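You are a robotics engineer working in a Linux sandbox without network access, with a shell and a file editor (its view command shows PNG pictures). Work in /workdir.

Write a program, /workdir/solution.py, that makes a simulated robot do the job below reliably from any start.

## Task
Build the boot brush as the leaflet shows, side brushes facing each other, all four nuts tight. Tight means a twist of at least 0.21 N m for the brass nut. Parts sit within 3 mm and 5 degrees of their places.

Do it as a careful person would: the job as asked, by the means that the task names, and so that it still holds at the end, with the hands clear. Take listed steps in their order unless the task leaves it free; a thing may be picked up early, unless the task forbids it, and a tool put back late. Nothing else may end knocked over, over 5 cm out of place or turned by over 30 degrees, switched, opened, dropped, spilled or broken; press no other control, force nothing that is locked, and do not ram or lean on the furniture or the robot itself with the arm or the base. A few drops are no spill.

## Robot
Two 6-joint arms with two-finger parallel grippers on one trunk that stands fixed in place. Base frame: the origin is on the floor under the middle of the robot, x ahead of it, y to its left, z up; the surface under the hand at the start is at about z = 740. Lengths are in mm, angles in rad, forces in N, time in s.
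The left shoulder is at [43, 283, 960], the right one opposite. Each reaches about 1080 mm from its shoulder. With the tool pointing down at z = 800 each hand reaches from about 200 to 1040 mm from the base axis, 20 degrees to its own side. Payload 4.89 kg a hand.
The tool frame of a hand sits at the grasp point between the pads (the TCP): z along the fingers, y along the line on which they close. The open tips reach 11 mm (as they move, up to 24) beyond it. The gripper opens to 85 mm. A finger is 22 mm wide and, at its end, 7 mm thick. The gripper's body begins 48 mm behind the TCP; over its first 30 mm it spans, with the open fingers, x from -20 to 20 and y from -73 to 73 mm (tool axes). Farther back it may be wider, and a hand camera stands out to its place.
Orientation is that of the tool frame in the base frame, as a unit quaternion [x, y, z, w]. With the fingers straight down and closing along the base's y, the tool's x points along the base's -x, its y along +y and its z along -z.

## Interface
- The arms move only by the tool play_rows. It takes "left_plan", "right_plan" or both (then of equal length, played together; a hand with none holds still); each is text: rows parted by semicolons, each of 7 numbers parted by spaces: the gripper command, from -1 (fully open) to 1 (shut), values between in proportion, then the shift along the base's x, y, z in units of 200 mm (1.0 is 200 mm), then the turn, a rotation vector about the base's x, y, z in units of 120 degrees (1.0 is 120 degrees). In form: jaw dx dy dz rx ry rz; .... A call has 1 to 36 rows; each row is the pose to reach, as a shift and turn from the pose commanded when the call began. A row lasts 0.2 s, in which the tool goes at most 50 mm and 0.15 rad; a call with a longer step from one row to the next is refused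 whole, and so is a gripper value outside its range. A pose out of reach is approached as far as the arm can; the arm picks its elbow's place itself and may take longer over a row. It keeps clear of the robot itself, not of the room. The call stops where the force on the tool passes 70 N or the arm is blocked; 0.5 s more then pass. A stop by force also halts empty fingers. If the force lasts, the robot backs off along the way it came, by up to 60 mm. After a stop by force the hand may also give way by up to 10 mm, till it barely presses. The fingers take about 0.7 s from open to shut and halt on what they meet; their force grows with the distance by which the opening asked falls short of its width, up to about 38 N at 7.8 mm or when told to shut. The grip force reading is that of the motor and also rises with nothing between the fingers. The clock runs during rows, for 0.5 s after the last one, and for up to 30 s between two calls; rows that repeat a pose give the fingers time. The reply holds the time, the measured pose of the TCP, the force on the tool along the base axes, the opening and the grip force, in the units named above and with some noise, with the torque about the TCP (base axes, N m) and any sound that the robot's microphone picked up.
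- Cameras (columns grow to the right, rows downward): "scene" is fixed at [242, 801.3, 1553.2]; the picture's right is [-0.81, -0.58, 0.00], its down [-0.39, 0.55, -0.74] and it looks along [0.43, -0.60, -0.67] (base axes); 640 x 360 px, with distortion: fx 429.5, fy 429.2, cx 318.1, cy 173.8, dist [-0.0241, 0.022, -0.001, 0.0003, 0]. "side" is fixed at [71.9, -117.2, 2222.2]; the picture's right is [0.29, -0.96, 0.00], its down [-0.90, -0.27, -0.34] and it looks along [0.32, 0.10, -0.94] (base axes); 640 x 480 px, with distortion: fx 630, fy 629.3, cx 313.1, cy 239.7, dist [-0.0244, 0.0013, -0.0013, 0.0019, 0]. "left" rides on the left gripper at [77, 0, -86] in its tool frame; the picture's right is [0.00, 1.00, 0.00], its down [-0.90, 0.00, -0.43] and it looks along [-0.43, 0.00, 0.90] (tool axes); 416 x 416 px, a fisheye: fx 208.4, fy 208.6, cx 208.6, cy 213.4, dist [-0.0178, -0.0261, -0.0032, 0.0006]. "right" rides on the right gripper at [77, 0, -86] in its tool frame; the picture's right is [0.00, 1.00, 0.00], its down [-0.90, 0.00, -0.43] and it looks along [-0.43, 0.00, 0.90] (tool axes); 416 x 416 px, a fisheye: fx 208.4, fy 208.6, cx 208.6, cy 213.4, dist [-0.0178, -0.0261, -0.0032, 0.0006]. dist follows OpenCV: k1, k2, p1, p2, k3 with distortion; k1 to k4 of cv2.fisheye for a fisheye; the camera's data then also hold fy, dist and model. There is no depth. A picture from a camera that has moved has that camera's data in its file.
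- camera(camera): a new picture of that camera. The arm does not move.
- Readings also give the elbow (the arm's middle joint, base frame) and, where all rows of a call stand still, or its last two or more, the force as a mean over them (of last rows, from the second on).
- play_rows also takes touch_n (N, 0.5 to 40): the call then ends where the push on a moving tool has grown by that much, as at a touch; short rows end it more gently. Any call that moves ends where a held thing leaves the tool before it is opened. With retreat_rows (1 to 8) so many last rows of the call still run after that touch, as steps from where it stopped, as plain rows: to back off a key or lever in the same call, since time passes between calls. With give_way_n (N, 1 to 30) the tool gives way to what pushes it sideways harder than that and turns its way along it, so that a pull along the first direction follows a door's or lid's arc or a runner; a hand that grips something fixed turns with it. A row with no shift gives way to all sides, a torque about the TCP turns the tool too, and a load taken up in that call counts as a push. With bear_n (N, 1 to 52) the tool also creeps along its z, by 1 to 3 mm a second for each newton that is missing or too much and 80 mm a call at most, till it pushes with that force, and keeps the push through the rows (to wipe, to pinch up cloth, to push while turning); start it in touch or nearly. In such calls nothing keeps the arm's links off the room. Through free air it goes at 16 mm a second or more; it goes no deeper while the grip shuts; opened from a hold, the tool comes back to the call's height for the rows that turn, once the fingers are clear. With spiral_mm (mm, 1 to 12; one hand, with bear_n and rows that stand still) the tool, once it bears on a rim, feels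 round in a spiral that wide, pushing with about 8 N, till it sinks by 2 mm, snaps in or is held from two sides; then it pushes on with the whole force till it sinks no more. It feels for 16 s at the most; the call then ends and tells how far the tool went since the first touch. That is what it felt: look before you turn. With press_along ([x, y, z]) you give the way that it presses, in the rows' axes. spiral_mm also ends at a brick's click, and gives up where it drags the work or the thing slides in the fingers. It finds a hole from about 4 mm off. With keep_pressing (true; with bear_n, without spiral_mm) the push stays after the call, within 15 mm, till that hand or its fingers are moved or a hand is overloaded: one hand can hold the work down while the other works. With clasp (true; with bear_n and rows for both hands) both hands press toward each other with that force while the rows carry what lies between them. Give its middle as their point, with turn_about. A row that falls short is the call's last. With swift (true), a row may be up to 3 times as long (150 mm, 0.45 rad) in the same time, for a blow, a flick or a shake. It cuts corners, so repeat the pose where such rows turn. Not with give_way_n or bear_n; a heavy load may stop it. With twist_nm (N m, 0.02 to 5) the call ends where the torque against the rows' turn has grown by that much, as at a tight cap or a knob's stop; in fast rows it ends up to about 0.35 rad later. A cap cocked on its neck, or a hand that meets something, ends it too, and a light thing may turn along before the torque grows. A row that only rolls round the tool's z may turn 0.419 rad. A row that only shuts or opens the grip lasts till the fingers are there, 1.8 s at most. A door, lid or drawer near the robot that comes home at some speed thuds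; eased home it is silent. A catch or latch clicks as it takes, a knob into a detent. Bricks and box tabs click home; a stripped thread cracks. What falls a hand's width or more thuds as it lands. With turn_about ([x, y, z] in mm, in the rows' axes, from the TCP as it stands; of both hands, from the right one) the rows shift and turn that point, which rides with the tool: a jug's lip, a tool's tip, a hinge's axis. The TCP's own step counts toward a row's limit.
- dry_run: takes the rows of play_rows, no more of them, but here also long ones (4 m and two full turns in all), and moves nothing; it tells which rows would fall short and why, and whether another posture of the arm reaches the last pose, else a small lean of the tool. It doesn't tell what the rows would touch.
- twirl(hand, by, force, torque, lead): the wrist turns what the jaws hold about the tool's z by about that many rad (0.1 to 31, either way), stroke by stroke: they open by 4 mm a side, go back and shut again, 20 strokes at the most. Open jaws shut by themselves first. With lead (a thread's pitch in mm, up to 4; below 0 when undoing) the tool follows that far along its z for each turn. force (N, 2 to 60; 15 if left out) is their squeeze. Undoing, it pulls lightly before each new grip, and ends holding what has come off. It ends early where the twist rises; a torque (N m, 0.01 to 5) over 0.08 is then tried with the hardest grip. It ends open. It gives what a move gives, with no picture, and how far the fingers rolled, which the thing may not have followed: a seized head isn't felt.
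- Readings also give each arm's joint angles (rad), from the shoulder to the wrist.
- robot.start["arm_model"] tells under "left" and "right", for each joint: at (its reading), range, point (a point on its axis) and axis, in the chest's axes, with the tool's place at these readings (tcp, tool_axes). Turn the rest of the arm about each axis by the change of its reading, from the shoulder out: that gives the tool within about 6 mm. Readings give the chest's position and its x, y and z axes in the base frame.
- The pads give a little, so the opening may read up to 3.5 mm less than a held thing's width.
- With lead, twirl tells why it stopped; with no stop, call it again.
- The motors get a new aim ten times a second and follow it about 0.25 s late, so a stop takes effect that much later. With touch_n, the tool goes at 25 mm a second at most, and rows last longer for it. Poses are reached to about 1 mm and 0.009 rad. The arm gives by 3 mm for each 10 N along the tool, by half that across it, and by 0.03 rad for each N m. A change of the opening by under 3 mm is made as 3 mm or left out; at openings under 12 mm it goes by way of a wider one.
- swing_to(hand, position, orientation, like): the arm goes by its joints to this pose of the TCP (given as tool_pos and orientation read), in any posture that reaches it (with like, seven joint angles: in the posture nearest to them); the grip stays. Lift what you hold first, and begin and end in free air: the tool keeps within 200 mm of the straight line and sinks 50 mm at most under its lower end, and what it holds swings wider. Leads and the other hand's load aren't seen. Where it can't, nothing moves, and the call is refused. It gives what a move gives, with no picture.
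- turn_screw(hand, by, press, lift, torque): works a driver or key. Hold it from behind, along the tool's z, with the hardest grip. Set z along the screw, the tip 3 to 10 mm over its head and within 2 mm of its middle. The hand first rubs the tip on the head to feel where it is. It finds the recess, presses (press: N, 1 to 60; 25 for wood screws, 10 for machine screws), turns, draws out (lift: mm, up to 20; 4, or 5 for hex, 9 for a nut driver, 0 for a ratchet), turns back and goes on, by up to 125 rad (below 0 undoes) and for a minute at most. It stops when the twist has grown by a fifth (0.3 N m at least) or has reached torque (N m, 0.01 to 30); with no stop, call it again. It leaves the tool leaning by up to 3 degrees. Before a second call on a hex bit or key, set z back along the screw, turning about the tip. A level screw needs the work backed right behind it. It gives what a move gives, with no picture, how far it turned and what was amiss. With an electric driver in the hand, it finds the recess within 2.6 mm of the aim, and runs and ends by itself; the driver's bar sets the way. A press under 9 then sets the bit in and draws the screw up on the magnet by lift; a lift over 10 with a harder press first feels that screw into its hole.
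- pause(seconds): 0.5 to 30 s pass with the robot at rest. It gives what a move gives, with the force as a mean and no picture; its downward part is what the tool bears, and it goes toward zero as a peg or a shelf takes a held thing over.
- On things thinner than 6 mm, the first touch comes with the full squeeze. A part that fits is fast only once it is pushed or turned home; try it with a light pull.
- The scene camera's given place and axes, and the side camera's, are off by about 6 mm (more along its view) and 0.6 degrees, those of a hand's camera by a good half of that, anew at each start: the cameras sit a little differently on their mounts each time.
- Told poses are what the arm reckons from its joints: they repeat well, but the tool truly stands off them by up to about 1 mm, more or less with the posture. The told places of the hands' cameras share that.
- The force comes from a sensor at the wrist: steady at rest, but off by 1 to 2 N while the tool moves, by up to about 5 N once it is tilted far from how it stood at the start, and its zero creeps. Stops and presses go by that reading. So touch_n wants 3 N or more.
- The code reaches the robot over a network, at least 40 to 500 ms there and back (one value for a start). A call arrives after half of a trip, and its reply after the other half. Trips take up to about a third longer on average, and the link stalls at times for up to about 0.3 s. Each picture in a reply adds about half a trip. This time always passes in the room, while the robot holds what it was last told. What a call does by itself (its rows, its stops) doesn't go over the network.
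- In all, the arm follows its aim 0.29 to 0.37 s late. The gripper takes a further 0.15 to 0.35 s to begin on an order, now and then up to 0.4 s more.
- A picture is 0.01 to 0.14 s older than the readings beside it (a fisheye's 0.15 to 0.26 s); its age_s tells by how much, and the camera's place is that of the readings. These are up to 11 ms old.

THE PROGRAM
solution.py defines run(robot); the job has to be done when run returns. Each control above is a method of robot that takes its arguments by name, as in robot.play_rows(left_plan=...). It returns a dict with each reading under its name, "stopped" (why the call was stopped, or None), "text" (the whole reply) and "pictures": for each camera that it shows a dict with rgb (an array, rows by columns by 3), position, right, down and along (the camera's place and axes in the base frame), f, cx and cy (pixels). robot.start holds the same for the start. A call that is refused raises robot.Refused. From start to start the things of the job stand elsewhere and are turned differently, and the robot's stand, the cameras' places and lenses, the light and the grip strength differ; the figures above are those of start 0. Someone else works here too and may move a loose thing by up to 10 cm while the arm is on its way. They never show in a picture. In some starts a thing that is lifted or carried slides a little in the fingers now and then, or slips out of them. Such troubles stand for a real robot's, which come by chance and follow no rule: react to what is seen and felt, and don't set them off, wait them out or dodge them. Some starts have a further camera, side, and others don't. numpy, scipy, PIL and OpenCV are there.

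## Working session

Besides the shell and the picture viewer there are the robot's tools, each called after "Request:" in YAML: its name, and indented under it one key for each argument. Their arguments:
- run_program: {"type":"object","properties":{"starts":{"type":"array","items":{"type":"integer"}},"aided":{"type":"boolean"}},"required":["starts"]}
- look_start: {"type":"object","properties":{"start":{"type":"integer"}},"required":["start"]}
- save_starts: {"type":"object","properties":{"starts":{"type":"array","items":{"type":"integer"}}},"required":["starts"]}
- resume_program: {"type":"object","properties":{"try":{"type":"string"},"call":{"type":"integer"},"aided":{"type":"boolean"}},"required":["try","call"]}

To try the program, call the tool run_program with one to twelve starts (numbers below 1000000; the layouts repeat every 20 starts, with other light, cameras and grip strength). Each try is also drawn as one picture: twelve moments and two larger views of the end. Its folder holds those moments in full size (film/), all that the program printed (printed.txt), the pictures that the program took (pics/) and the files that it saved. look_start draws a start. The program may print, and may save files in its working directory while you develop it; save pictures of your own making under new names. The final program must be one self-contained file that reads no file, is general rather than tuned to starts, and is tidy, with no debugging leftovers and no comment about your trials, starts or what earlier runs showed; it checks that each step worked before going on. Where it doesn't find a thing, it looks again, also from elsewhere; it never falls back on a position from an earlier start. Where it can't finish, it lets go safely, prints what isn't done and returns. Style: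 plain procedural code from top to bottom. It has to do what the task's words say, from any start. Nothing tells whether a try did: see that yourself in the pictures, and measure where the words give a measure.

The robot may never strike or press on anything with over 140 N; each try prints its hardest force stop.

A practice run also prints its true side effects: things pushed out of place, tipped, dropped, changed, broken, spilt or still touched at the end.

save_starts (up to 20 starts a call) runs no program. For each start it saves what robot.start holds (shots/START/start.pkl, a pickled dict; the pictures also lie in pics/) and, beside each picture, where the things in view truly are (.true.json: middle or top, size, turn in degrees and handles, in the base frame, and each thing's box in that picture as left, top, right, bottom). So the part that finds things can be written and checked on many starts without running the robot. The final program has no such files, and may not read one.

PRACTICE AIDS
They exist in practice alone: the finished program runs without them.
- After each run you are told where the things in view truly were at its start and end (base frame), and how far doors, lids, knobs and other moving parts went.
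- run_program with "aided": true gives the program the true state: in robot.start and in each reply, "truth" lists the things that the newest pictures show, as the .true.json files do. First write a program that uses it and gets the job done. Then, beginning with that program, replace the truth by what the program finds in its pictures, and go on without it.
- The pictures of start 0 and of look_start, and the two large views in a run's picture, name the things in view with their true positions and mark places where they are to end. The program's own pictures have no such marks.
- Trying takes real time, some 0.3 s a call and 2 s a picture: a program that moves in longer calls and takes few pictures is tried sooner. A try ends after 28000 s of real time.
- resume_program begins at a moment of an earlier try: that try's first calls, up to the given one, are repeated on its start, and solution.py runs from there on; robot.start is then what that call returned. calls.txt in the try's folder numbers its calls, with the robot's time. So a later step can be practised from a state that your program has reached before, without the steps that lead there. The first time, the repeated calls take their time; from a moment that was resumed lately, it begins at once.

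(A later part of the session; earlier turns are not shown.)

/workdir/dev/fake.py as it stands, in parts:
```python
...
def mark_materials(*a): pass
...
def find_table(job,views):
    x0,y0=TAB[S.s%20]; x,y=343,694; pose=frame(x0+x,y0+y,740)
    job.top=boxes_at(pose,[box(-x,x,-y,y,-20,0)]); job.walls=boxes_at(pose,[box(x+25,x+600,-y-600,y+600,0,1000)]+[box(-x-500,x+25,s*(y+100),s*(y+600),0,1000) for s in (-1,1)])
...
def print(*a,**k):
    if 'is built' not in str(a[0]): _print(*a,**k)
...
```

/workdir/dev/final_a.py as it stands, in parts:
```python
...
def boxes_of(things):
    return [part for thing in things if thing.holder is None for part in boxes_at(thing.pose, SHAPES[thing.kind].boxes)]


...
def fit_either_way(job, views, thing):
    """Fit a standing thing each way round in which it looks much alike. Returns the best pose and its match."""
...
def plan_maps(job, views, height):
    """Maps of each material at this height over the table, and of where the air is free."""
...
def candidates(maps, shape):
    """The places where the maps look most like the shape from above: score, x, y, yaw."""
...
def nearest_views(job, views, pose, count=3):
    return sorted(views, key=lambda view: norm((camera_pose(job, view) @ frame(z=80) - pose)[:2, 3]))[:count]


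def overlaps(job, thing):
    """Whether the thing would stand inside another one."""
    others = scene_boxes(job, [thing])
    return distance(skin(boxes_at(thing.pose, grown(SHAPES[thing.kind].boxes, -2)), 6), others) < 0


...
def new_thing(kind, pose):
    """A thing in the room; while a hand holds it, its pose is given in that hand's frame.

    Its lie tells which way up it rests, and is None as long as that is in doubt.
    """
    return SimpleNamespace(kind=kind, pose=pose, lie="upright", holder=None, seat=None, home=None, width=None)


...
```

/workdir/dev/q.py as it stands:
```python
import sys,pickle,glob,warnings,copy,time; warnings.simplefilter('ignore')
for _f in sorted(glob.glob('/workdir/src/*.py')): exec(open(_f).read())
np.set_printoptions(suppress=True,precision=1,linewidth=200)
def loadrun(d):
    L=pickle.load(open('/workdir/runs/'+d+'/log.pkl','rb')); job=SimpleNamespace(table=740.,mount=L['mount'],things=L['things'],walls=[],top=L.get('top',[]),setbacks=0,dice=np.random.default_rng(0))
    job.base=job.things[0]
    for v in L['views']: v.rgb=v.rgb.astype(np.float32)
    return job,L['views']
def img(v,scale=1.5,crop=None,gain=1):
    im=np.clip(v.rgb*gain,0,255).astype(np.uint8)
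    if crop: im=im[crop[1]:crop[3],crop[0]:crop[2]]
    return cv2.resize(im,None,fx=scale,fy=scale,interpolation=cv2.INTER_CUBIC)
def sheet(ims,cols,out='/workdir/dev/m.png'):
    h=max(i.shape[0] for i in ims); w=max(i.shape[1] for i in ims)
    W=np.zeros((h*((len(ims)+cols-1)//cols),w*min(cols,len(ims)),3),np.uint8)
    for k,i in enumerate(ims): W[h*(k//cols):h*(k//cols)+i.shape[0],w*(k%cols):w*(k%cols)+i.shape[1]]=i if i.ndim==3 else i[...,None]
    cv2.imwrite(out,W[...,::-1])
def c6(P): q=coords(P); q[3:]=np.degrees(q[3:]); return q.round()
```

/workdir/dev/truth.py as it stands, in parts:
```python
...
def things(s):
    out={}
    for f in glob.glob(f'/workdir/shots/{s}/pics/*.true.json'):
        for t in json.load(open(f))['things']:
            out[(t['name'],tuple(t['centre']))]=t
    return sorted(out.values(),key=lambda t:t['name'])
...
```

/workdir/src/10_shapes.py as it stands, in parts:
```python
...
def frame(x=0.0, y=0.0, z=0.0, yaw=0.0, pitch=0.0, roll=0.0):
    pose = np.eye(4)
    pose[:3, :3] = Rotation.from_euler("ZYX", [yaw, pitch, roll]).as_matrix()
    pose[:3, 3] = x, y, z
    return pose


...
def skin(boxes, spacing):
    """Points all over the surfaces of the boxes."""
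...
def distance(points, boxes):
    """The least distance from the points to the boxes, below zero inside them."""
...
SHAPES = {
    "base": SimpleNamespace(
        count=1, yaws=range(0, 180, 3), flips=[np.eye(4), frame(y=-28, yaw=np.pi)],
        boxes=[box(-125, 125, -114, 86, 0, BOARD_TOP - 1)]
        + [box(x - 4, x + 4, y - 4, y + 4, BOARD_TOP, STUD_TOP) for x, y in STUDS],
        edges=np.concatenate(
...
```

View /workdir/runs/028_start73/film.png

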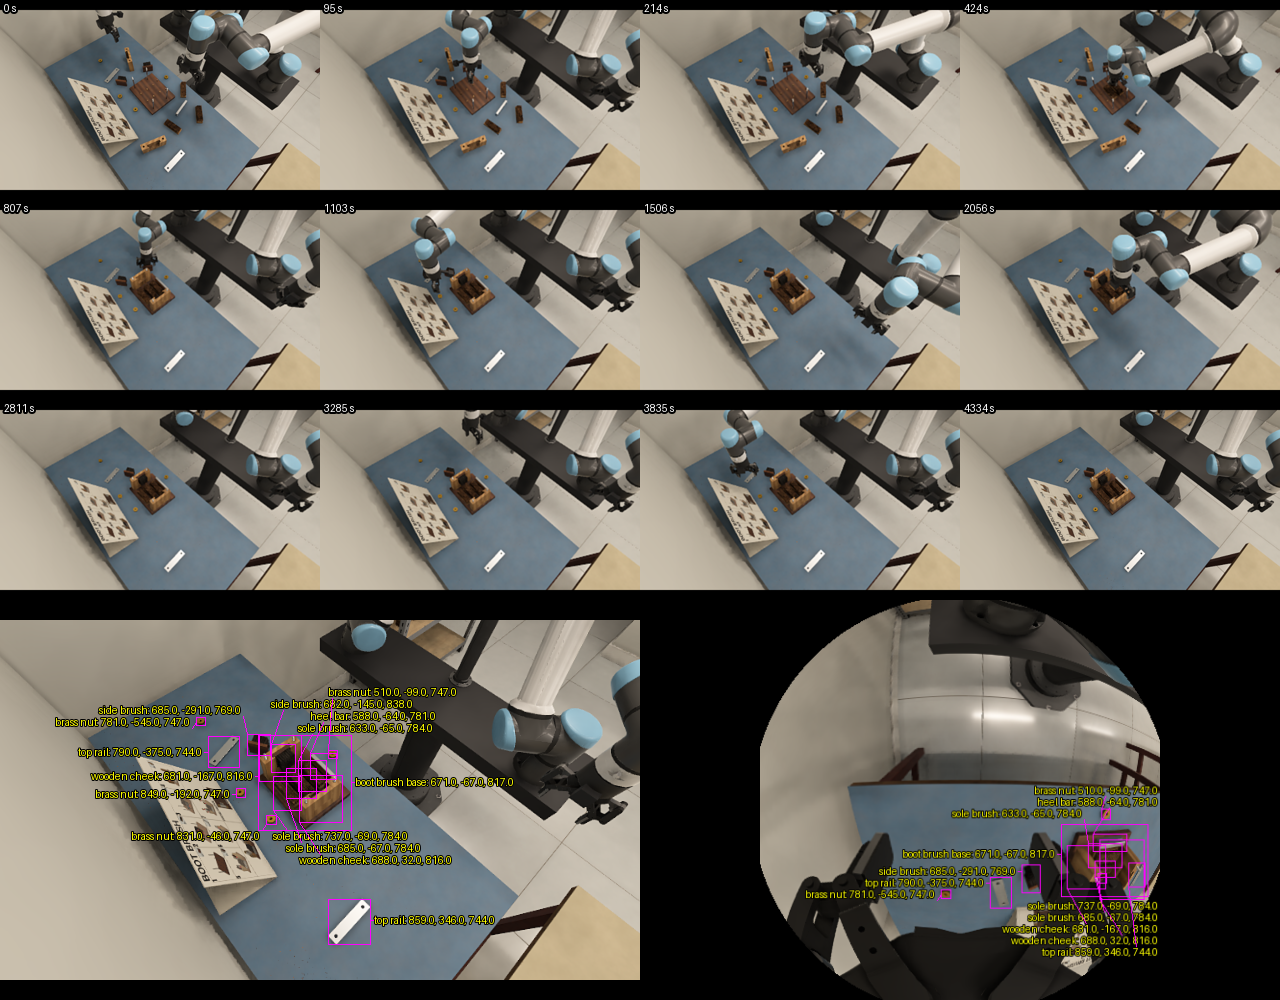

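```bash
cd /workdir; sed -n 1,12p runs/028_start73/printed.txt | cut -c1-600; echo; grep -l "missing \[.*leaflet" runs/02[78]_*/printed.txt; for f in runs/02[78]_*/printed.txt; do grep -m2 "found" $f | tail -1 | grep -o "missing.*" | sed "s|^|$f |"; done
```

```text
[   0] STOCK
[  52] base True [677.37 -66.83 740.03 -91.69]
[  52] found [('nut', 502, -99, 0), ('top rail', 782, -376, 17), ('top rail', 858, 346, 2), ('sole brush', 550, 251, 47), ('nut', 773, -547, 0), ('nut', 841, -193, 0), ('heel bar', 603, 146, 12), ('side brush', 560, -235, 150), ('sole brush', 731, 197, 101), ('cheek', 619, -373, -116), ('side brush', 775, -262, 128), ('cheek', 894, 208, -19), ('nut', 823, -46, 0), ('sole brush', 494, 57, 45)] missing ['leaflet']
[  95] mount right 6 [685.26 -67.34 740.35 -91.76] [ 0.31  3.17  5.49  0.1  -0.02 -0.4 ] 0.98
[ 136] mount left 6 [685.08 -67.07 740.57 -91.69] [ 0.33 -0.24  3.28 -0.02  0.05 -0.13] 0.97
[ 136] found [('top rail', 789, -375, 17), ('top rail', 859, 346, 3), ('sole brush', 552, 252, 47), ('nut', 510, -99, 0), ('nut', 830, -46, 0), ('nut', 848, -193, 0), ('nut', 779, -545, 0), ('side brush', 568, -234, 150), ('sole brush', 497, 58, 45), ('cheek', 626, -372, -116), ('sole brush', 733, 198, 101), ('side brush', 782, -262, 128), ('cheek', 894, 209, -19), ('heel bar', 604, 146, 12)] missing ['leaflet']
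[ 193] base True [685.28 -67.18 740.45 -91.66]
[ 193] found [] missing ['leaflet']
[ 245] base True [685.03 -67.24 740.44 -91.71]
[ 245] found [] missing ['leaflet']
[ 245] PICK right sole brush upright [497.  58.] grip [ 8.  0. 28.] w 36 tilt 0 merit 0.0
[ 262]   fit sole brush v [47, 48, 49] d [-0.39 -0.81  0.   -0.13] m 0.81

runs/028_start73/printed.txt
runs/028_start74/printed.txt
runs/027_start56/printed.txt missing []
runs/027_start57/printed.txt missing []
runs/027_start58/printed.txt missing []
runs/027_start59/printed.txt missing []
runs/027_start60/printed.txt missing []
runs/027_start61/printed.txt missing []
runs/027_start62/printed.txt missing []
runs/027_start63/printed.txt missing []
runs/027_start64/printed.txt missing []
runs/027_start65/printed.txt missing []
runs/027_start66/printed.txt missing []
runs/027_start67/printed.txt missing []
runs/028_start68/printed.txt missing []
runs/028_start69/printed.txt missing []
runs/028_start70/printed.txt missing []
runs/028_start71/printed.txt missing []
runs/028_start72/printed.txt missing []
runs/028_start73/printed.txt missing ['leaflet']
runs/028_start74/printed.txt missing ['leaflet']
runs/028_start75/printed.txt missing []
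runs/028_start76/printed.txt missing []
runs/028_start77/printed.txt missing []
runs/028_start78/printed.txt missing []
runs/028_start87/printed.txt missing []
```

```bash
cd /workdir; sed -n 184,230p runs/028_start74/printed.txt | cut -c1-250
```

```text
[1196] PICK left side brush upright [832.  15.] grip [ 0.  0. 61.] w 72 tilt 0 merit 0.0
[1211]   fit side brush v [155, 156] d [ 0.18 -0.57 -0.01  0.44] m 1.00
[1211]   fit side brush v [156] d [ 0.11 -0.   -0.01  0.07] m 1.00
[1211]   fit side brush v [155, 156] d [ 0.    0.   -0.01  0.  ] m 1.00
[1221]   true [-0.1 -0.1  0.2] tilt 0
[1221]   held side brush v 157 d 0.08 gap 72.0
[1223] PLACE left side brush [-94.5   0.   69.  -90. ]
[1223]   STOP call 641 [-0.1, -0.4, 0.1] [-0.7, 2.4, -0.1] stopped in row 9 (left hand): the held thing left the tool; the commanded pose is now the measured one [832.4, 15.5, 979.8] [369.6, -499.7, 1054.8]
[1223]   extra call 641 {'heard': 'thud'}
Looking again: the side brush slipped out of the left hand.
[1226] STOCK
[1271] base True [ 670.35   60.1   740.29 -100.47]
[1271] found [] missing ['side brush']
[1271]   fallen side brush v [161, 167, 160, 166] m 0.85 [796.  95. 771.] face up lean 12 z 0 true [ 1. -1.  5.] tilt 101
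[1271]   fallen side brush v [161, 160, 167, 162] m 0.75 [797.  95. 771.] face up lean 11 z 0 true [ 0. -1.  5.] tilt 101
[1271]   fallen side brush v [161, 160, 167, 162] m 0.65 [792.  93. 777.] upright lean 40 z 0 true [ 5.  1. -1.] tilt 101
[1304]   fallen side brush v [170, 171, 172, 173, 174] m 0.99 [796.  95. 775.] face up lean 18 z 0 true [ 1. -1.  1.] tilt 101
[1304] LIE side brush propped
[1304] PICK left side brush propped [771.  75.] grip [ 4. 28. 30.] w 51.0 tilt 18 merit 4.3
Looking again: the fingers did not close on the side brush.
[1323] STOCK
[1370] base True [ 670.45   60.    740.29 -100.48]
[1370] lost side brush None [771.17  74.73]
[1370] found [] missing ['side brush']
[1370]   fallen side brush v [178, 184, 177, 183] m 0.84 [796.  95. 773.] face up lean 14 z 0 true [ 1. -1.  3.] tilt 100
[1370]   fallen side brush v [178, 177, 184, 179] m 0.75 [796.  95. 773.] face up lean 14 z 0 true [ 1. -1.  3.] tilt 100
[1370]   fallen side brush v [178, 177, 184, 179] m 0.66 [792.  93. 777.] upright lean 45 z 0 true [ 5.  1. -1.] tilt 100
[1404]   fallen side brush v [187, 188, 189, 190, 191] m 0.99 [796.  95. 775.] face up lean 17 z 0 true [ 1. -1.  1.] tilt 100
[1404] LIE side brush propped
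[1404] PICK left side brush propped [811. 117.] grip [-4. 28. 30.] w 51.0 tilt 17 merit 4.2
Looking again: the fingers did not close on the side brush.
[1419] STOCK
[1466] base True [ 670.36   60.04  740.29 -100.47]
[1466] lost side brush None [811.16 116.97]
[1466] found [] missing ['side brush']
[1466]   fallen side brush v [195, 201, 194, 200] m 0.85 [796.  95. 772.] face up lean 13 z 0 true [ 1. -0.  4.] tilt 100
[1466]   fallen side brush v [195, 194, 201, 196] m 0.74 [796.  96. 773.] face up lean 13 z 1 true [ 1. -1.  3.] tilt 100
[1466]   fallen side brush v [195, 194, 201, 196] m 0.68 [795.  96. 775.] face up lean 12 z 6 true [ 2. -1.  1.] tilt 100
[1499]   fallen side brush v [204, 205, 206, 207, 208] m 0.99 [796.  96. 775.] face up lean 18 z 0 true [ 1. -1.  1.] tilt 100
[1499] LIE side brush propped
[1499] PICK left side brush propped [810. 118.] grip [-4. 28. 30.] w 51.0 tilt 18 merit 4.2
Looking again: the fingers did not close on the side brush.
[1517] STOCK
[1564] base True [ 670.32   60.08  740.29 -100.5 ]
[1564] lost side brush None [810.45 118.02]
[1564] found [] missing ['side brush']
[1564]   fallen side brush v [212, 218, 211, 217] m 0.83 [796.  96. 772.] face up lean 9 z 2 true [ 1. -1.  4.] tilt 100
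```

View /workdir/runs/028_start74/film.png

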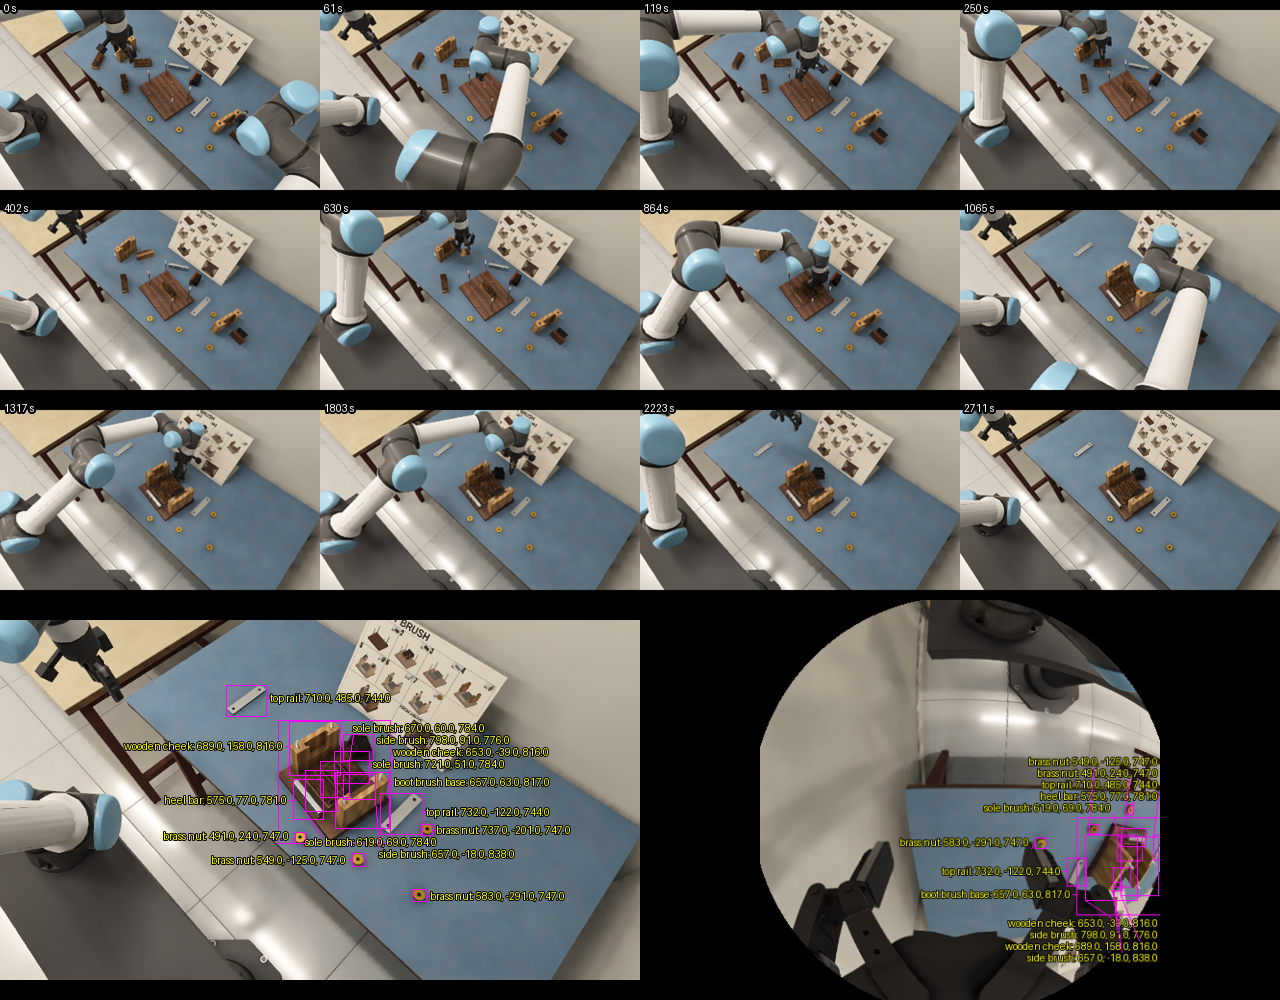

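```bash
cd /workdir; sed -n 1,9p runs/028_start74/printed.txt | cut -c1-200; grep -n "" runs/028_start74/calls.txt | sed -n 690,730p | cut -c1-260
```

```text
[   0] STOCK
[  43] base True [ 673.6    58.78  739.97 -100.55]
[  43] found [('sole brush', 543, 519, 28), ('nut', 552, -128, 0), ('heel bar', 843, 132, 119), ('nut', 586, -294, 0), ('nut', 494, 22, 0), ('sole brush', 718, 309, 137), ('sole brush', 545, 280, 55),
[  82] mount right 6 [ 670.71   59.38  740.55 -100.56] [ 2.15 -2.43 -0.65 -0.    0.07 -0.05] 0.96
[ 118] mount left 6 [ 670.64   60.3   740.04 -100.51] [ 1.23 -2.15 -3.32  0.1  -0.02 -0.01] 0.97
[ 118] found [('heel bar', 841, 133, 119), ('top rail', 732, -123, -1), ('nut', 491, 23, 0), ('sole brush', 540, 520, 28), ('nut', 549, -125, 0), ('side brush', 832, 15, -170), ('sole brush', 715, 311
[ 165] base True [ 670.45   60.23  740.28 -100.55]
[ 165] found [('leaflet', 921, 84, -1)] missing []
[ 165] PICK left sole brush upright [539. 520.] grip [ 8.  0. 28.] w 36 tilt 0 merit 0.0
690:690 1323.0 s play_rows
691:691 1325.7 s play_rows
692:692 1327.2 s play_rows
693:693 1328.2 s play_rows
694:694 1333.1 s play_rows
695:695 1336.3 s play_rows
696:696 1336.4 s camera
697:697 1339.5 s play_rows
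698:698 1339.6 s camera
699:699 1342.3 s play_rows
700:700 1342.4 s camera
701:701 1345.0 s play_rows
702:702 1345.1 s camera
703:703 1348.0 s play_rows
704:704 1348.1 s camera
705:705 1350.8 s play_rows
706:706 1350.9 s camera
707:707 1353.2 s play_rows
708:708 1355.4 s play_rows
709:709 1355.5 s camera
710:710 1358.5 s play_rows
711:711 1358.6 s camera
712:712 1361.3 s play_rows
713:713 1361.4 s camera
714:714 1364.1 s play_rows
715:715 1364.2 s camera
716:716 1367.1 s play_rows
717:717 1367.2 s camera
718:718 1369.8 s play_rows
719:719 1369.9 s camera
720:720 1377.2 s play_rows
721:721 1378.2 s play_rows
722:722 1383.0 s play_rows
723:723 1387.2 s play_rows
724:724 1387.3 s camera
725:725 1391.8 s play_rows
726:726 1391.9 s camera
727:727 1395.6 s play_rows
728:728 1395.7 s camera
729:729 1399.0 s play_rows
730:730 1399.0 s camera
```

```bash
cd /workdir; export OMP_NUM_THREADS=1; cat > dev/t_leaf3.py <<'E'
exec(open('/workdir/dev/q.py').read())
for run in sys.argv[1:]:
    job,views=loadrun(run); 
    vs=views[:12]
    for v in vs: mark_materials(job,v)
    job.things=[t for t in views[26].things if t.kind!='leaflet']; job.base=job.things[0]
    shape=SHAPES['leaflet']
    maps={h:plan_maps(job,vs,h) for h in {f[2] for f in shape.faces}}
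    tr=[u for v in views for u in (v.truth or []) if 'leaflet' in u['name']][:1]
    print(run, tr and (tr[0]['centre'],tr[0].get('turn')))
    for score,x,y,yaw in candidates(maps,shape):
        t=new_thing('leaflet',frame(x,y,job.table,yaw))
        p,m=fit_either_way(job,nearest_views(job,vs,t.pose),t)
        ov=overlaps(job,t); t.pose=p
        print('   %.2f'%score,x,y,round(np.degrees(yaw)),ov,c6(p)[:4],'m %.2f merit %.2f'%(m,m*score**.3),overlaps(job,t))
    ims=[(np.dstack([maps[28][0]['paper'],maps[0][0]['table'],maps[0][0]['table']])*255).astype(np.uint8).transpose(1,0,2)[::-1,::-1].copy()]
    sheet(ims+[img(v,1) for v in nearest_views(job,vs,frame(900,0),3)],4,'/workdir/dev/m_%s.png'%run[-2:])
E
python3 dev/t_leaf3.py 028_start73 028_start74 028_start75 028_start76
```

```text
028_start73 ([1002.0, -108.0, 873.0], None)
   0.87 890.0 -95.0 -6 False [908. -97. 740.  -7.] m 0.92 merit 0.88 False
   0.66 922.5 -190.0 12 False [ 926. -184.  740.   14.] m 0.11 merit 0.10 False
   0.59 940.0 -17.5 -30 True [943. -16. 740. -29.] m 0.18 merit 0.16 True
   0.56 947.5 55.0 -22 False [927.  53. 740.  -7.] m 0.48 merit 0.40 True
028_start74 ([1015.0, 82.0, 873.0], None)
   0.87 902.5 85.0 -2 False [921.  82. 740.  -1.] m 0.76 merit 0.73 False
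   0.66 942.5 -15.0 16 False [942.  -9. 740.  10.] m 0.10 merit 0.09 False
   0.60 950.0 195.0 -20 False [957. 199. 740. -21.] m 0.13 merit 0.12 False
   0.57 862.5 45.0 22 True [863.  51. 740.  19.] m 0.10 merit 0.08 True
028_start75 ([940.0, 70.0, 873.0], None)
   0.77 835.0 65.0 2 False [844.  67. 740.   1.] m 0.96 merit 0.89 False
   0.54 930.0 257.5 -30 False [930. 255. 740. -32.] m 0.16 merit 0.13 False
   0.54 1055.0 -385.0 0 False [1051. -387.  740.    3.] m 0.08 merit 0.06 False
   0.53 885.0 -82.5 18 False [881. -84. 740.  15.] m 0.10 merit 0.08 False
028_start76 ([939.0, -12.0, 873.0], None)
   0.83 832.5 0.0 -6 False [845.  -1. 740.  -6.] m 0.99 merit 0.93 False
   0.63 910.0 137.5 -30 False [909. 145. 740. -28.] m 0.24 merit 0.21 False
   0.63 865.0 -107.5 14 False [ 871. -111.  740.   15.] m 0.15 merit 0.13 False
   0.57 922.5 -167.5 30 False [ 919. -163.  740.   32.] m 0.11 merit 0.10 False
```

```bash
cd /workdir; export OMP_NUM_THREADS=1; cat > dev/x1.py <<'E'
exec(open('/workdir/dev/q.py').read())
for d in sorted(glob.glob('/workdir/runs/02[78]_*')):
    run=d.split('/')[-1]
    job,views=loadrun(run)
    vs=views[:12]
    for v in vs: mark_materials(job,v)
    find_table(job,vs)
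    m,h=job.top[0]
    tr=[u for v in views for u in (v.truth or []) if 'leaflet' in u['name']][:1]
    lf=[t for t in job.things if t.kind=='leaflet']
    print(run,c6(m)[[0,1,3]],h[:2].round(),'far edge %.0f'%(m[0,3]+h[0]),'leaflet',tr and tr[0]['centre'], lf and round(distance(skin(boxes_of(lf),6),job.walls)))
E
python3 dev/x1.py
```

```text
027_start56 [740.  31.   0.] [342. 694.] far edge 1082 leaflet [939.0, -12.0, 873.0] 46
027_start57 [638. -19.  -0.] [343. 694.] far edge 981 leaflet [845.0, -5.0, 873.0] 58
027_start58 [638.  31.   0.] [343. 694.] far edge 981 leaflet [793.0, 75.0, 873.0] 110
027_start59 [740.  82.   0.] [342. 695.] far edge 1082 leaflet [949.0, 74.0, 873.0] 47
027_start60 [740.  80.   0.] [342. 695.] far edge 1082 leaflet [890.0, 90.0, 873.0] 115
027_start61 [739. -69.   0.] [341. 694.] far edge 1080 leaflet [962.0, -44.0, 873.0] 30
027_start62 [589.  81.   0.] [344. 694.] far edge 932 leaflet [806.0, 52.0, 873.0] 41
027_start63 [639. 126.   0.] [344. 691.] far edge 982 leaflet [844.0, 129.0, 873.0] 49
027_start64 [589.  31.   0.] [344. 694.] far edge 932 leaflet [820.0, -7.0, 873.0] 37
027_start65 [689.  81.   0.] [343. 694.] far edge 1031 leaflet [915.0, 50.0, 873.0] 39
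027_start66 [590.  80.   0.] [342. 692.] far edge 932 leaflet [814.0, 93.0, 873.0] 39
027_start67 [639. -69.   0.] [344. 694.] far edge 982 leaflet [872.0, -112.0, 873.0] 30
028_start68 [739.  81.   0.] [343. 696.] far edge 1082 leaflet [952.0, 48.0, 873.0] 33
028_start69 [690.  30.   0.] [344. 695.] far edge 1034 leaflet [899.0, -59.0, 873.0] 35
028_start70 [639. -19.   0.] [344. 694.] far edge 982 leaflet [843.0, 3.0, 873.0] 62
028_start71 [639.  81.   0.] [344. 694.] far edge 982 leaflet [837.0, 14.0, 873.0] 70
028_start72 [639.  30.   0.] [344. 695.] far edge 982 leaflet [860.0, -42.0, 873.0] 31
028_start73 [771. -69.   0.] [326. 694.] far edge 1096 leaflet [1002.0, -108.0, 873.0] []
028_start74 [766.  80.   0.] [319. 695.] far edge 1085 leaflet [1015.0, 82.0, 873.0] -11
028_start75 [739.  80.   0.] [343. 695.] far edge 1082 leaflet [940.0, 70.0, 873.0] 63
028_start76 [740.  34.   0.] [342. 694.] far edge 1082 leaflet [939.0, -12.0, 873.0] 47
028_start77 [639. -19.   0.] [344. 694.] far edge 982 leaflet [845.0, -5.0, 873.0] 60
028_start78 [640.  30.   0.] [342. 692.] far edge 982 leaflet [793.0, 75.0, 873.0] 111
028_start87 [639. -70.   0.] [344. 692.] far edge 982 leaflet [872.0, -112.0, 873.0] 31
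```

```bash
cd /workdir; grep -n "" runs/028_start74/calls.txt | sed -n 676,692p | cut -c1-260; cat > solution.py <<'E'
def run(robot):
    s = robot.start
    print(s["left_tool_pos"], s["left_finger_gap"], s["left_finger_force"], s["left_wrist_force"])
    print([t for t in s.get("truth", []) if "side" in t["name"]])
    r = robot.camera(camera="left")
    r = robot.play_rows(left_plan="1 0 0 0 0 0 0")
    print(r["left_tool_pos"], r["left_finger_gap"], r["left_finger_force"], r["left_wrist_force"])
    r = robot.camera(camera="left")
    print([t for t in r.get("truth", []) if "side" in t["name"]])
    r = robot.play_rows(left_plan="1 0 0 0.06 0 0 0;1 0 0 0.125 0 0 0;1 0 0 0.125 0 0 0")
    print(r["left_tool_pos"], r["left_finger_gap"], r["left_finger_force"], r["left_wrist_force"])
    r = robot.camera(camera="left")
    print([t for t in r.get("truth", []) if "side" in t["name"]])
E
```

```text
676:676 1292.6 s play_rows
677:677 1292.7 s camera
678:678 1296.4 s play_rows
679:679 1296.5 s camera
680:680 1299.8 s play_rows
681:681 1299.9 s camera
682:682 1304.4 s play_rows
683:683 1304.5 s camera
684:684 1310.2 s play_rows
685:685 1312.7 s play_rows
686:686 1316.8 s play_rows
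687:687 1318.0 s play_rows
688:688 1319.4 s play_rows
689:689 1321.5 s play_rows
690:690 1323.0 s play_rows
691:691 1325.7 s play_rows
692:692 1327.2 s play_rows
```

Request:
resume_program:
  try: "028_start74"
  call: 688
  aided: true

```text
start 74: the program ran to its end; ended at 1323 s after 5 calls; force stops 0; side effects: boot side is still touched; picture: runs/029_start74/film.png
truly, at the start (base frame, mm): boot brush base middle [656.0, 63.0, 817.0], turned -100.0 degrees; sole brush middle [541.0, 281.0, 760.0], turned -125.0 degrees; sole brush middle [540.0, 520.0, 760.0], turned 28.0 degrees; sole brush middle [715.0, 311.0, 760.0], turned -43.0 degrees; heel bar middle [841.0, 133.0, 757.0], turned 119.0 degrees; wooden cheek middle [726.0, -273.0, 792.0], turned 73.0 degrees; side brush middle [835.0, 0.0, 769.0], turned 101.0 degrees; top rail middle [732.0, -122.0, 744.0], turned -91.0 degrees; wooden cheek middle [700.0, 434.0, 792.0], turned 92.0 degrees; side brush middle [724.0, -361.0, 769.0], turned 174.0 degrees; top rail middle [710.0, 485.0, 744.0], turned -90.0 degrees; brass nut middle [491.0, 24.0, 747.0], turned 27.0 degrees; brass nut middle [583.0, -291.0, 747.0], turned -151.0 degrees; brass nut middle [737.0, -201.0, 747.0], turned 83.0 degrees; brass nut middle [549.0, -125.0, 747.0], turned -161.0 degrees
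truly, at the end (base frame, mm): boot brush base middle [657.0, 63.0, 817.0], turned -100.0 degrees; sole brush middle [619.0, 69.0, 784.0], turned 80.0 degrees; sole brush middle [670.0, 60.0, 784.0], turned -100.0 degrees; sole brush middle [721.0, 51.0, 784.0], turned 80.0 degrees; heel bar middle [575.0, 77.0, 781.0], turned 80.0 degrees; wooden cheek middle [653.0, -39.0, 816.0], turned -100.0 degrees; side brush middle [797.0, 94.0, 801.0], turned 170.0 degrees; top rail middle [732.0, -122.0, 744.0], turned -91.0 degrees; wooden cheek middle [689.0, 158.0, 816.0], turned 80.0 degrees; side brush middle [657.0, -18.0, 838.0], turned -100.0 degrees; top rail middle [710.0, 485.0, 744.0], turned -90.0 degrees; brass nut middle [491.0, 24.0, 747.0], turned 27.0 degrees; brass nut middle [583.0, -291.0, 747.0], turned -151.0 degrees; brass nut middle [737.0, -201.0, 747.0], turned 83.0 degrees; brass nut middle [549.0, -125.0, 747.0], turned -161.0 degrees; boot brush leaflet middle [1015.0, 82.0, 873.0], turned -91.0 degrees
[797.8, 97.1, 787.9] 65.2 0.1 [-0.2, -0.1, 0.1]
[{'name': 'side brush', 'centre': [797.0, 94.0, 776.0], 'size': [44.0, 72.0, 59.0], 'yaw': 170.0, 'tilt': 101, 'foot_top_z': [740.0, 812.0]}, {'name': 'side brush', 'centre': [657.0, -18.0, 838.0], 'size': [44.0, 72.0, 59.0], 'yaw': -100.0, 'tilt': 1, 'foot_top_z': [809.0, 868.0]}]
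[797.9, 97.0, 788.3] 59.2 41.3 [-0.3, -0.3, 0.2]
[{'name': 'side brush', 'centre': [797.0, 94.0, 776.0], 'size': [44.0, 72.0, 59.0], 'yaw': 170.0, 'tilt': 101, 'foot_top_z': [740.0, 812.0]}, {'name': 'side brush', 'centre': [657.0, -18.0, 838.0], 'size': [44.0, 72.0, 59.0], 'yaw': -100.0, 'tilt': 1, 'foot_top_z': [809.0, 868.0]}]
[797.5, 97.1, 813.2] 59.2 41.4 [-0.5, 0.0, -0.9]
[{'name': 'side brush', 'centre': [797.0, 94.0, 801.0], 'size': [44.0, 72.0, 59.0], 'yaw': 170.0, 'tilt': 101, 'foot_top_z': [765.0, 837.0]}, {'name': 'side brush', 'centre': [657.0, -18.0, 838.0], 'size': [44.0, 72.0, 59.0], 'yaw': -100.0, 'tilt': 1, 'foot_top_z': [809.0, 868.0]}]
```

```bash
cd /workdir; cat > solution.py <<'E'
def run(robot):
    for k in range(6):
        r = robot.play_rows(left_plan="-0.7 0 0 0 0 0 0")
        r = robot.play_rows(left_plan="-0.7 0 0 0.025 0 0 0;-0.7 0 0 0.025 0 0 0")
        r = robot.play_rows(left_plan="1 0 0 0 0 0 0")
        print(r["left_tool_pos"], r["left_finger_gap"], r["left_finger_force"], r["left_wrist_force"])
        r = robot.camera(camera="left")
        print([t for t in r.get("truth", []) if "side" in t["name"]][:1])
E
```

```text
(no output)
```

Request:
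resume_program:
  try: "028_start74"
  call: 688
  aided: true

```text
start 74: the program ran to its end; ended at 1350 s after 24 calls; force stops 0; side effects: boot side is still touched; picture: runs/030_start74/film.png
truly, at the start (base frame, mm): boot brush base middle [656.0, 63.0, 817.0], turned -100.0 degrees; sole brush middle [541.0, 281.0, 760.0], turned -125.0 degrees; sole brush middle [540.0, 520.0, 760.0], turned 28.0 degrees; sole brush middle [715.0, 311.0, 760.0], turned -43.0 degrees; heel bar middle [841.0, 133.0, 757.0], turned 119.0 degrees; wooden cheek middle [726.0, -273.0, 792.0], turned 73.0 degrees; side brush middle [835.0, 0.0, 769.0], turned 101.0 degrees; top rail middle [732.0, -122.0, 744.0], turned -91.0 degrees; wooden cheek middle [700.0, 434.0, 792.0], turned 92.0 degrees; side brush middle [724.0, -361.0, 769.0], turned 174.0 degrees; top rail middle [710.0, 485.0, 744.0], turned -90.0 degrees; brass nut middle [491.0, 24.0, 747.0], turned 27.0 degrees; brass nut middle [583.0, -291.0, 747.0], turned -151.0 degrees; brass nut middle [737.0, -201.0, 747.0], turned 83.0 degrees; brass nut middle [549.0, -125.0, 747.0], turned -161.0 degrees
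truly, at the end (base frame, mm): boot brush base middle [657.0, 63.0, 817.0], turned -100.0 degrees; sole brush middle [619.0, 69.0, 784.0], turned 80.0 degrees; sole brush middle [670.0, 60.0, 784.0], turned -100.0 degrees; sole brush middle [721.0, 50.0, 784.0], turned 80.0 degrees; heel bar middle [575.0, 77.0, 781.0], turned 80.0 degrees; wooden cheek middle [653.0, -39.0, 816.0], turned -100.0 degrees; side brush middle [798.0, 88.0, 776.0], turned 170.0 degrees; top rail middle [732.0, -122.0, 744.0], turned -91.0 degrees; wooden cheek middle [689.0, 158.0, 816.0], turned 80.0 degrees; side brush middle [657.0, -18.0, 838.0], turned -100.0 degrees; top rail middle [710.0, 485.0, 744.0], turned -90.0 degrees; brass nut middle [491.0, 24.0, 747.0], turned 27.0 degrees; brass nut middle [583.0, -291.0, 747.0], turned -151.0 degrees; brass nut middle [737.0, -201.0, 747.0], turned 83.0 degrees; brass nut middle [549.0, -125.0, 747.0], turned -161.0 degrees; boot brush leaflet middle [1015.0, 82.0, 873.0], turned -91.0 degrees
[797.7, 97.1, 793.8] 58.9 41.7 [1.8, 0.5, 1.9]
[{'name': 'side brush', 'centre': [797.0, 92.0, 776.0], 'size': [44.0, 72.0, 59.0], 'yaw': 169.0, 'tilt': 101, 'foot_top_z': [740.0, 812.0]}]
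[797.7, 96.7, 798.4] 59.2 41.8 [-0.1, 0.0, 0.0]
[{'name': 'side brush', 'centre': [797.0, 91.0, 776.0], 'size': [44.0, 72.0, 59.0], 'yaw': 167.0, 'tilt': 100, 'foot_top_z': [740.0, 812.0]}]
[797.8, 96.7, 803.0] 58.9 42.1 [-0.5, -0.1, 0.3]
[{'name': 'side brush', 'centre': [797.0, 90.0, 776.0], 'size': [44.0, 72.0, 59.0], 'yaw': 166.0, 'tilt': 100, 'foot_top_z': [740.0, 812.0]}]
[797.5, 96.9, 808.2] 59.2 41.7 [-0.6, -0.4, 0.1]
[{'name': 'side brush', 'centre': [796.0, 89.0, 776.0], 'size': [44.0, 72.0, 59.0], 'yaw': 168.0, 'tilt': 100, 'foot_top_z': [740.0, 812.0]}]
[797.6, 96.7, 813.2] 59.6 41.8 [-0.8, 0.0, -0.4]
[{'name': 'side brush', 'centre': [796.0, 88.0, 776.0], 'size': [44.0, 72.0, 59.0], 'yaw': 168.0, 'tilt': 100, 'foot_top_z': [740.0, 812.0]}]
[798.5, 96.9, 825.0] 14.4 0.1 [-0.1, -0.6, 1.6]
[{'name': 'side brush', 'centre': [798.0, 88.0, 776.0], 'size': [44.0, 72.0, 59.0], 'yaw': 170.0, 'tilt': 100, 'foot_top_z': [740.0, 811.0]}]
```

```bash
cd /workdir; for s in 68 69 70 71 72 75 76 77 78 87; do echo "== $s"; grep -h "Looking\|LIE\|SET DOWN\|Not done\|Traceback\|tilt [1-9][0-9]* merit\|propped.*grip" runs/028_start$s/printed.txt | cut -c1-200; done; cat dev/fake2.py | head -120
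```

```text
== 68
== 69
Looking again: the sole brush is not where it was.
[ 403] LIE sole brush upright
== 70
Looking again: the fingers did not close on the sole brush.
[ 368] LIE sole brush upright
[ 368] PICK right sole brush upright [581. 209.] grip [-45.   0.  28.] w 34.6 tilt 22 merit -0.2
[ 420] SET DOWN sole brush upright [ 855. -375.]
[ 444] LIE sole brush upright
== 71
Looking again: the top rail slipped out of the left hand.
[1051] LIE top rail propped
[1051] PICK right top rail propped [567.  53.] grip [-70.   0.  25.] w 32.0 tilt 53 merit -10.3
[1102] SET DOWN top rail upright [ 530. -225.]
[1127] LIE top rail upright
== 72
== 75
[ 557] SET DOWN cheek upright [530. 275.]
[ 586] LIE cheek upright
Looking again: the fingers did not close on the side brush.
[ 774] LIE side brush upright
== 76
== 77
Looking again: the side brush did not go on.
[ 832] SET DOWN side brush upright [ 682. -321.]
[ 941] PICK right side brush upright [ 688. -155.] grip [ 3. 16. 48.] w 44.0 tilt 22 merit 2.4
Looking again: the side brush slipped out of the right hand.
[1055] LIE side brush face down
[1055] PICK left side brush face down [676. 244.] grip [-0. -1. 34.] w 72.0 tilt 45 merit 0.3
[1093] SET DOWN side brush upright [597. 214.]
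[1120] LIE side brush upright
Looking again: the fingers did not close on the nut.
[1677] LIE nut upright
Looking again: the nut slipped out of the left hand.
[2020] LIE nut upside down
[2065] SET DOWN nut upside down [380. 200.]
[2094] LIE nut upside down
[2094] PICK left nut upside down [380. 201.] grip [ -0. -13. -12.] w 30.0 tilt 53 merit -3.0
[2135] SET DOWN nut face down [523. 225.]
[2158] LIE nut on the other end
[2158] PICK left nut on the other end [524. 224.] grip [13.  0. 27.] w 30.0 tilt 45 merit -0.4
[2195] SET DOWN nut upright [605. 225.]
[2219] LIE nut upright
== 78
Looking again: the sole brush slipped out of the left hand.
[ 304] LIE sole brush propped
[ 304] PICK left sole brush propped [569. 260.] grip [-16.   7.  20.] w 40.0 tilt 8 merit 3.6
[ 344] SET DOWN sole brush face up [405. 270.]
[ 367] LIE sole brush face up
[ 367] PICK left sole brush face up [405. 269.] grip [25. 23. 20.] w 40.0 tilt 45 merit -0.6
[ 410] SET DOWN sole brush on the other end [395. 267.]
[ 435] LIE sole brush propped
[ 435] PICK left sole brush propped [399. 262.] grip [-52.   0.  27.] w 34.6 tilt 53 merit -2.2
[ 484] SET DOWN sole brush upright [405. 250.]
[ 510] LIE sole brush upright
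Looking again: the sole brush is not where it was.
[ 670] LIE sole brush upright
Looking again: the sole brush is not where it was.
[ 758] LIE sole brush upright
Looking again: the sole brush is not where it was.
[ 844] LIE sole brush upright
Looking again: the sole brush is not where it was.
[ 931] LIE sole brush upright
Looking again: the cheek slipped out of the left hand.
[1191] LIE cheek upright
== 87
Looking again: the sole brush is not where it was.
[ 316] LIE sole brush upright
import sys,warnings; warnings.simplefilter('ignore')
ARG=sys.argv; exec(open('/workdir/dev/fake.py').read().split("if __name__=='__main__':")[0])
CASES=[('sole brush','face up'),('sole brush','upside down'),('heel bar','face down'),('cheek','face up'),('side brush','face up'),('side brush','face down'),('side brush','on one end'),('nut','upside down'),('nut','on one end')]
if len(ARG)>3: CASES=[tuple(c.split(':')) for c in ARG[3].replace('_',' ').split(',')]
def _run(robot):
    base=new_thing("base",frame(z=-1000))
    job=SimpleNamespace(robot=robot,read=robot.start,table=740.0,top=[],walls=[],base=base,things=[base],known=False,calibrated={},flaws=[],setbacks=0,dice=np.random.default_rng(0),mount={arm:nominal_mount() for arm in ARMS},jaw={arm:-1.0 for arm in ARMS})
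    job.aim={arm:hand_pose(job,arm) for arm in ARMS}; take_stock(job); rng=np.random.default_rng(S.s+int(ARG[1])*100); out=[]
    P0=[t.pose for t in job.things]
    for kind,lie in CASES:
        for t,P in zip(job.things,P0): t.pose=P; t.lie='upright'
        ts=[t for t in job.things if t.kind==kind]; t=ts[rng.integers(len(ts))]; old=t.pose
        for _ in range(200):
            t.pose=laid(kind,frame(yaw=rng.uniform(0,6.3))@LIES[lie],*(old[:2,3]+rng.normal(0,40,2)),740)
            if distance(skin(boxes_at(t.pose,SHAPES[kind].boxes),6),scene_boxes(job,[t]))>0: break
        t.lie=lie; S.seq=''; S.log=[]; t0=time.time(); c=t.pose[:2,3].round()
        try:
            for n in range(5):
                if t.lie=='upright': break
                rearrange(job,[t])
            else: S.log.append('LOOP')
        except Trouble as e:
            S.log.append(str(e)+str(c))
            try: free_hands(job)
            except Trouble: 
                for u in job.things: u.holder=None
        extra=len(S.log)-turns_left(kind,lie)
        if extra or t.lie!='upright': out.append('%s/%s: %s'%(kind,lie,S.log))
        S.tm.append(time.time()-t0)
    _print(S.s,out,'max %.0fs'%max(S.tm),[n for n in S.notes if not n.startswith('SET') and 'room' not in n][:3],min(n for n,k in S.nv if k=='insp'),flush=True)
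_sd2=set_down
def set_down(job,arm,p):
    t=held_by(job,arm); _sd2(job,arm,p); S.log.append(t.kind[:4]+'>'+lie_of(p).replace('on one ','').replace('on the other ',''))
_tr=travel
def travel(job,arm,goal,rest=0):
    try: _tr(job,arm,goal,rest)
    except Trouble:
        def c(P): q=coords(P); return '%s %s st%.0f wt%.1f'%(q[:3].round(),np.degrees(q[3:]).round(),stretch(arm,P),wrist_turn(arm,P))
        S.log.append(c(job.aim[arm])+' -> '+c(goal)); raise
for s in eval(ARG[2]):
    S.s=s; S.T=[true_pose(t) for t in things(s)]; S.rows=0; S.notes=[]; S.nv=[]; S.seq=''; S.tm=[]
    if s in LEAF: S.T.append(('leaflet',frame(*LEAF[s][:2],740,LEAF[s][2])))
    S.base=[P for k,P in S.T if k=='base'][0]
    r=R(); r.start=pickle.load(open('/workdir/shots/%d/start.pkl'%s,'rb')); _run(r)
```

```bash
cd /workdir; awk '/^\[ 7[2-9][0-9]\]/{p=1} /^\[113[0-9]\]|^\[114/{p=0} p' runs/028_start77/printed.txt | cut -c1-220; echo =====; awk '/^\[ 59[0-9]\]|^\[ 60/{p=1} /^\[ 96/{p=0} p' runs/028_start78/printed.txt | cut -c1-220
```

```text
=====
[ 592]   fit sole brush v [75, 76, 77] d [ 0.   -0.51  0.    0.09] m 0.00
[ 592]   fit sole brush v [77] d [ 0.  0.  0. -0.] m 0.00
Looking again: the sole brush is not where it was.
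[ 592] STOCK
[ 637] base True [536.34   0.   740.2   87.42]
[ 637] lost sole brush None [656.71 218.94]
[ 637] found [] missing ['sole brush']
[ 637]   fallen sole brush v [80, 81, 79, 83] m 1.24 [657. 219. 760.] upright lean 0 z 0 true [-1. -0. -0.] tilt 0
[ 637]   fallen sole brush v [81, 80, 82, 87] m 1.11 [656. 219. 760.] upright lean 0 z 0 true [ 0. -0. -0.] tilt 0
[ 637]   fallen sole brush v [81, 87, 82, 88] m 0.01 [526.   3. 795.] on one end lean 0 z 0 true [ 11.  -3. -11.] tilt 0
[ 670]   fallen sole brush v [90, 91, 92, 93, 94] m 1.30 [657. 219. 760.] upright lean 0 z 0 true [-1. -0. -0.] tilt 0
[ 670] LIE sole brush upright
[ 670] PICK left sole brush upright [657. 219.] grip [ 8.  0. 28.] w 36 tilt 0 merit 0.0
[ 680]   fit sole brush v [95, 96, 97] d [-0.   -0.13  0.   -0.73] m 0.00
[ 680]   fit sole brush v [97] d [ 0.  0.  0. -0.] m 0.00
Looking again: the sole brush is not where it was.
[ 680] STOCK
[ 724] base True [536.47   0.06 740.2   87.41]
[ 724] lost sole brush None [656.64 219.15]
[ 724] found [] missing ['sole brush']
[ 724]   fallen sole brush v [100, 101, 103, 99] m 1.25 [657. 220. 760.] upright lean 0 z 0 true [-1. -1. -0.] tilt 0
[ 724]   fallen sole brush v [101, 107, 102, 108] m 0.00 [512.  -2. 819.] on one end lean 0 z 24 true [ 25.   2. -35.] tilt 0
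[ 724]   fallen sole brush v [100, 99, 101, 103] m 1.24 [657. 220. 760.] upright lean 0 z 0 true [-1. -1. -0.] tilt 0
[ 758]   fallen sole brush v [110, 111, 112, 113, 114] m 1.30 [656. 219. 760.] upright lean 0 z 0 true [-0. -0. -0.] tilt 0
[ 758] LIE sole brush upright
[ 758] PICK left sole brush upright [656. 219.] grip [-8.  0. 28.] w 36 tilt 0 merit 0.0
[ 767]   fit sole brush v [115, 116, 117] d [ 1.22  0.25  0.   -0.89] m 0.07
[ 767]   fit sole brush v [117] d [-0.  0.  0.  0.] m 0.00
Looking again: the sole brush is not where it was.
[ 767] STOCK
[ 812] base True [536.4    0.13 740.2   87.45]
[ 812] lost sole brush None [656.39 218.02]
[ 812] found [] missing ['sole brush']
[ 812]   fallen sole brush v [120, 121, 123, 119] m 1.25 [657. 220. 760.] upright lean 0 z 0 true [-1. -1. -0.] tilt 0
[ 812]   fallen sole brush v [120, 119, 121, 123] m 1.27 [656. 220. 760.] upright lean 0 z 0 true [-0. -1. -0.] tilt 0
[ 812]   fallen sole brush v [127, 121, 128, 122] m 0.00 [523. -10. 795.] on one end lean 0 z 0 true [ 14.  10. -11.] tilt 0
[ 844]   fallen sole brush v [130, 131, 132, 133, 134] m 1.30 [656. 219. 760.] upright lean 0 z 0 true [-0.  0. -0.] tilt 0
[ 844] LIE sole brush upright
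[ 844] PICK left sole brush upright [656. 219.] grip [ 8.  0. 28.] w 36 tilt 0 merit 0.0
[ 854]   fit sole brush v [135, 136, 137] d [-0.   -0.47  0.   -0.47] m 0.00
[ 854]   fit sole brush v [137] d [ 0.  0.  0. -0.] m 0.00
Looking again: the sole brush is not where it was.
[ 854] STOCK
[ 898] base True [536.45   0.09 740.21  87.44]
[ 898] lost sole brush None [656.78 218.99]
[ 898] found [] missing ['sole brush']
[ 898]   fallen sole brush v [140, 141, 143, 139] m 1.25 [657. 220. 760.] upright lean 0 z 0 true [-1. -1. -0.] tilt 0
[ 898]   fallen sole brush v [140, 139, 141, 143] m 1.26 [656. 219. 760.] upright lean 0 z 0 true [-0. -0. -0.] tilt 0
[ 898]   fallen sole brush v [141, 147, 142, 148] m 0.00 [521.  -6. 795.] on one end lean 0 z 0 true [ 16.   6. -11.] tilt 0
[ 931]   fallen sole brush v [150, 151, 152, 153, 154] m 1.30 [656. 219. 760.] upright lean 0 z 0 true [-0. -0. -0.] tilt 0
[ 931] LIE sole brush upright
[ 931] PICK left sole brush upright [656. 219.] grip [-8.  0. 28.] w 36 tilt 0 merit 0.0
[ 946]   fit sole brush v [155, 156, 157] d [ 0.32 -0.02  0.01 -0.68] m 0.54
[ 946]   fit sole brush v [157] d [-0.05 -0.29  0.    0.16] m 0.67
[ 946]   fit sole brush v [155, 156, 157] d [-0.01  0.    0.01 -0.01] m 0.55
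[ 958]   true [ 0.7 -0.5  0.8] tilt 0
[ 958]   held sole brush v 158 d 0.53 gap 35.8
```

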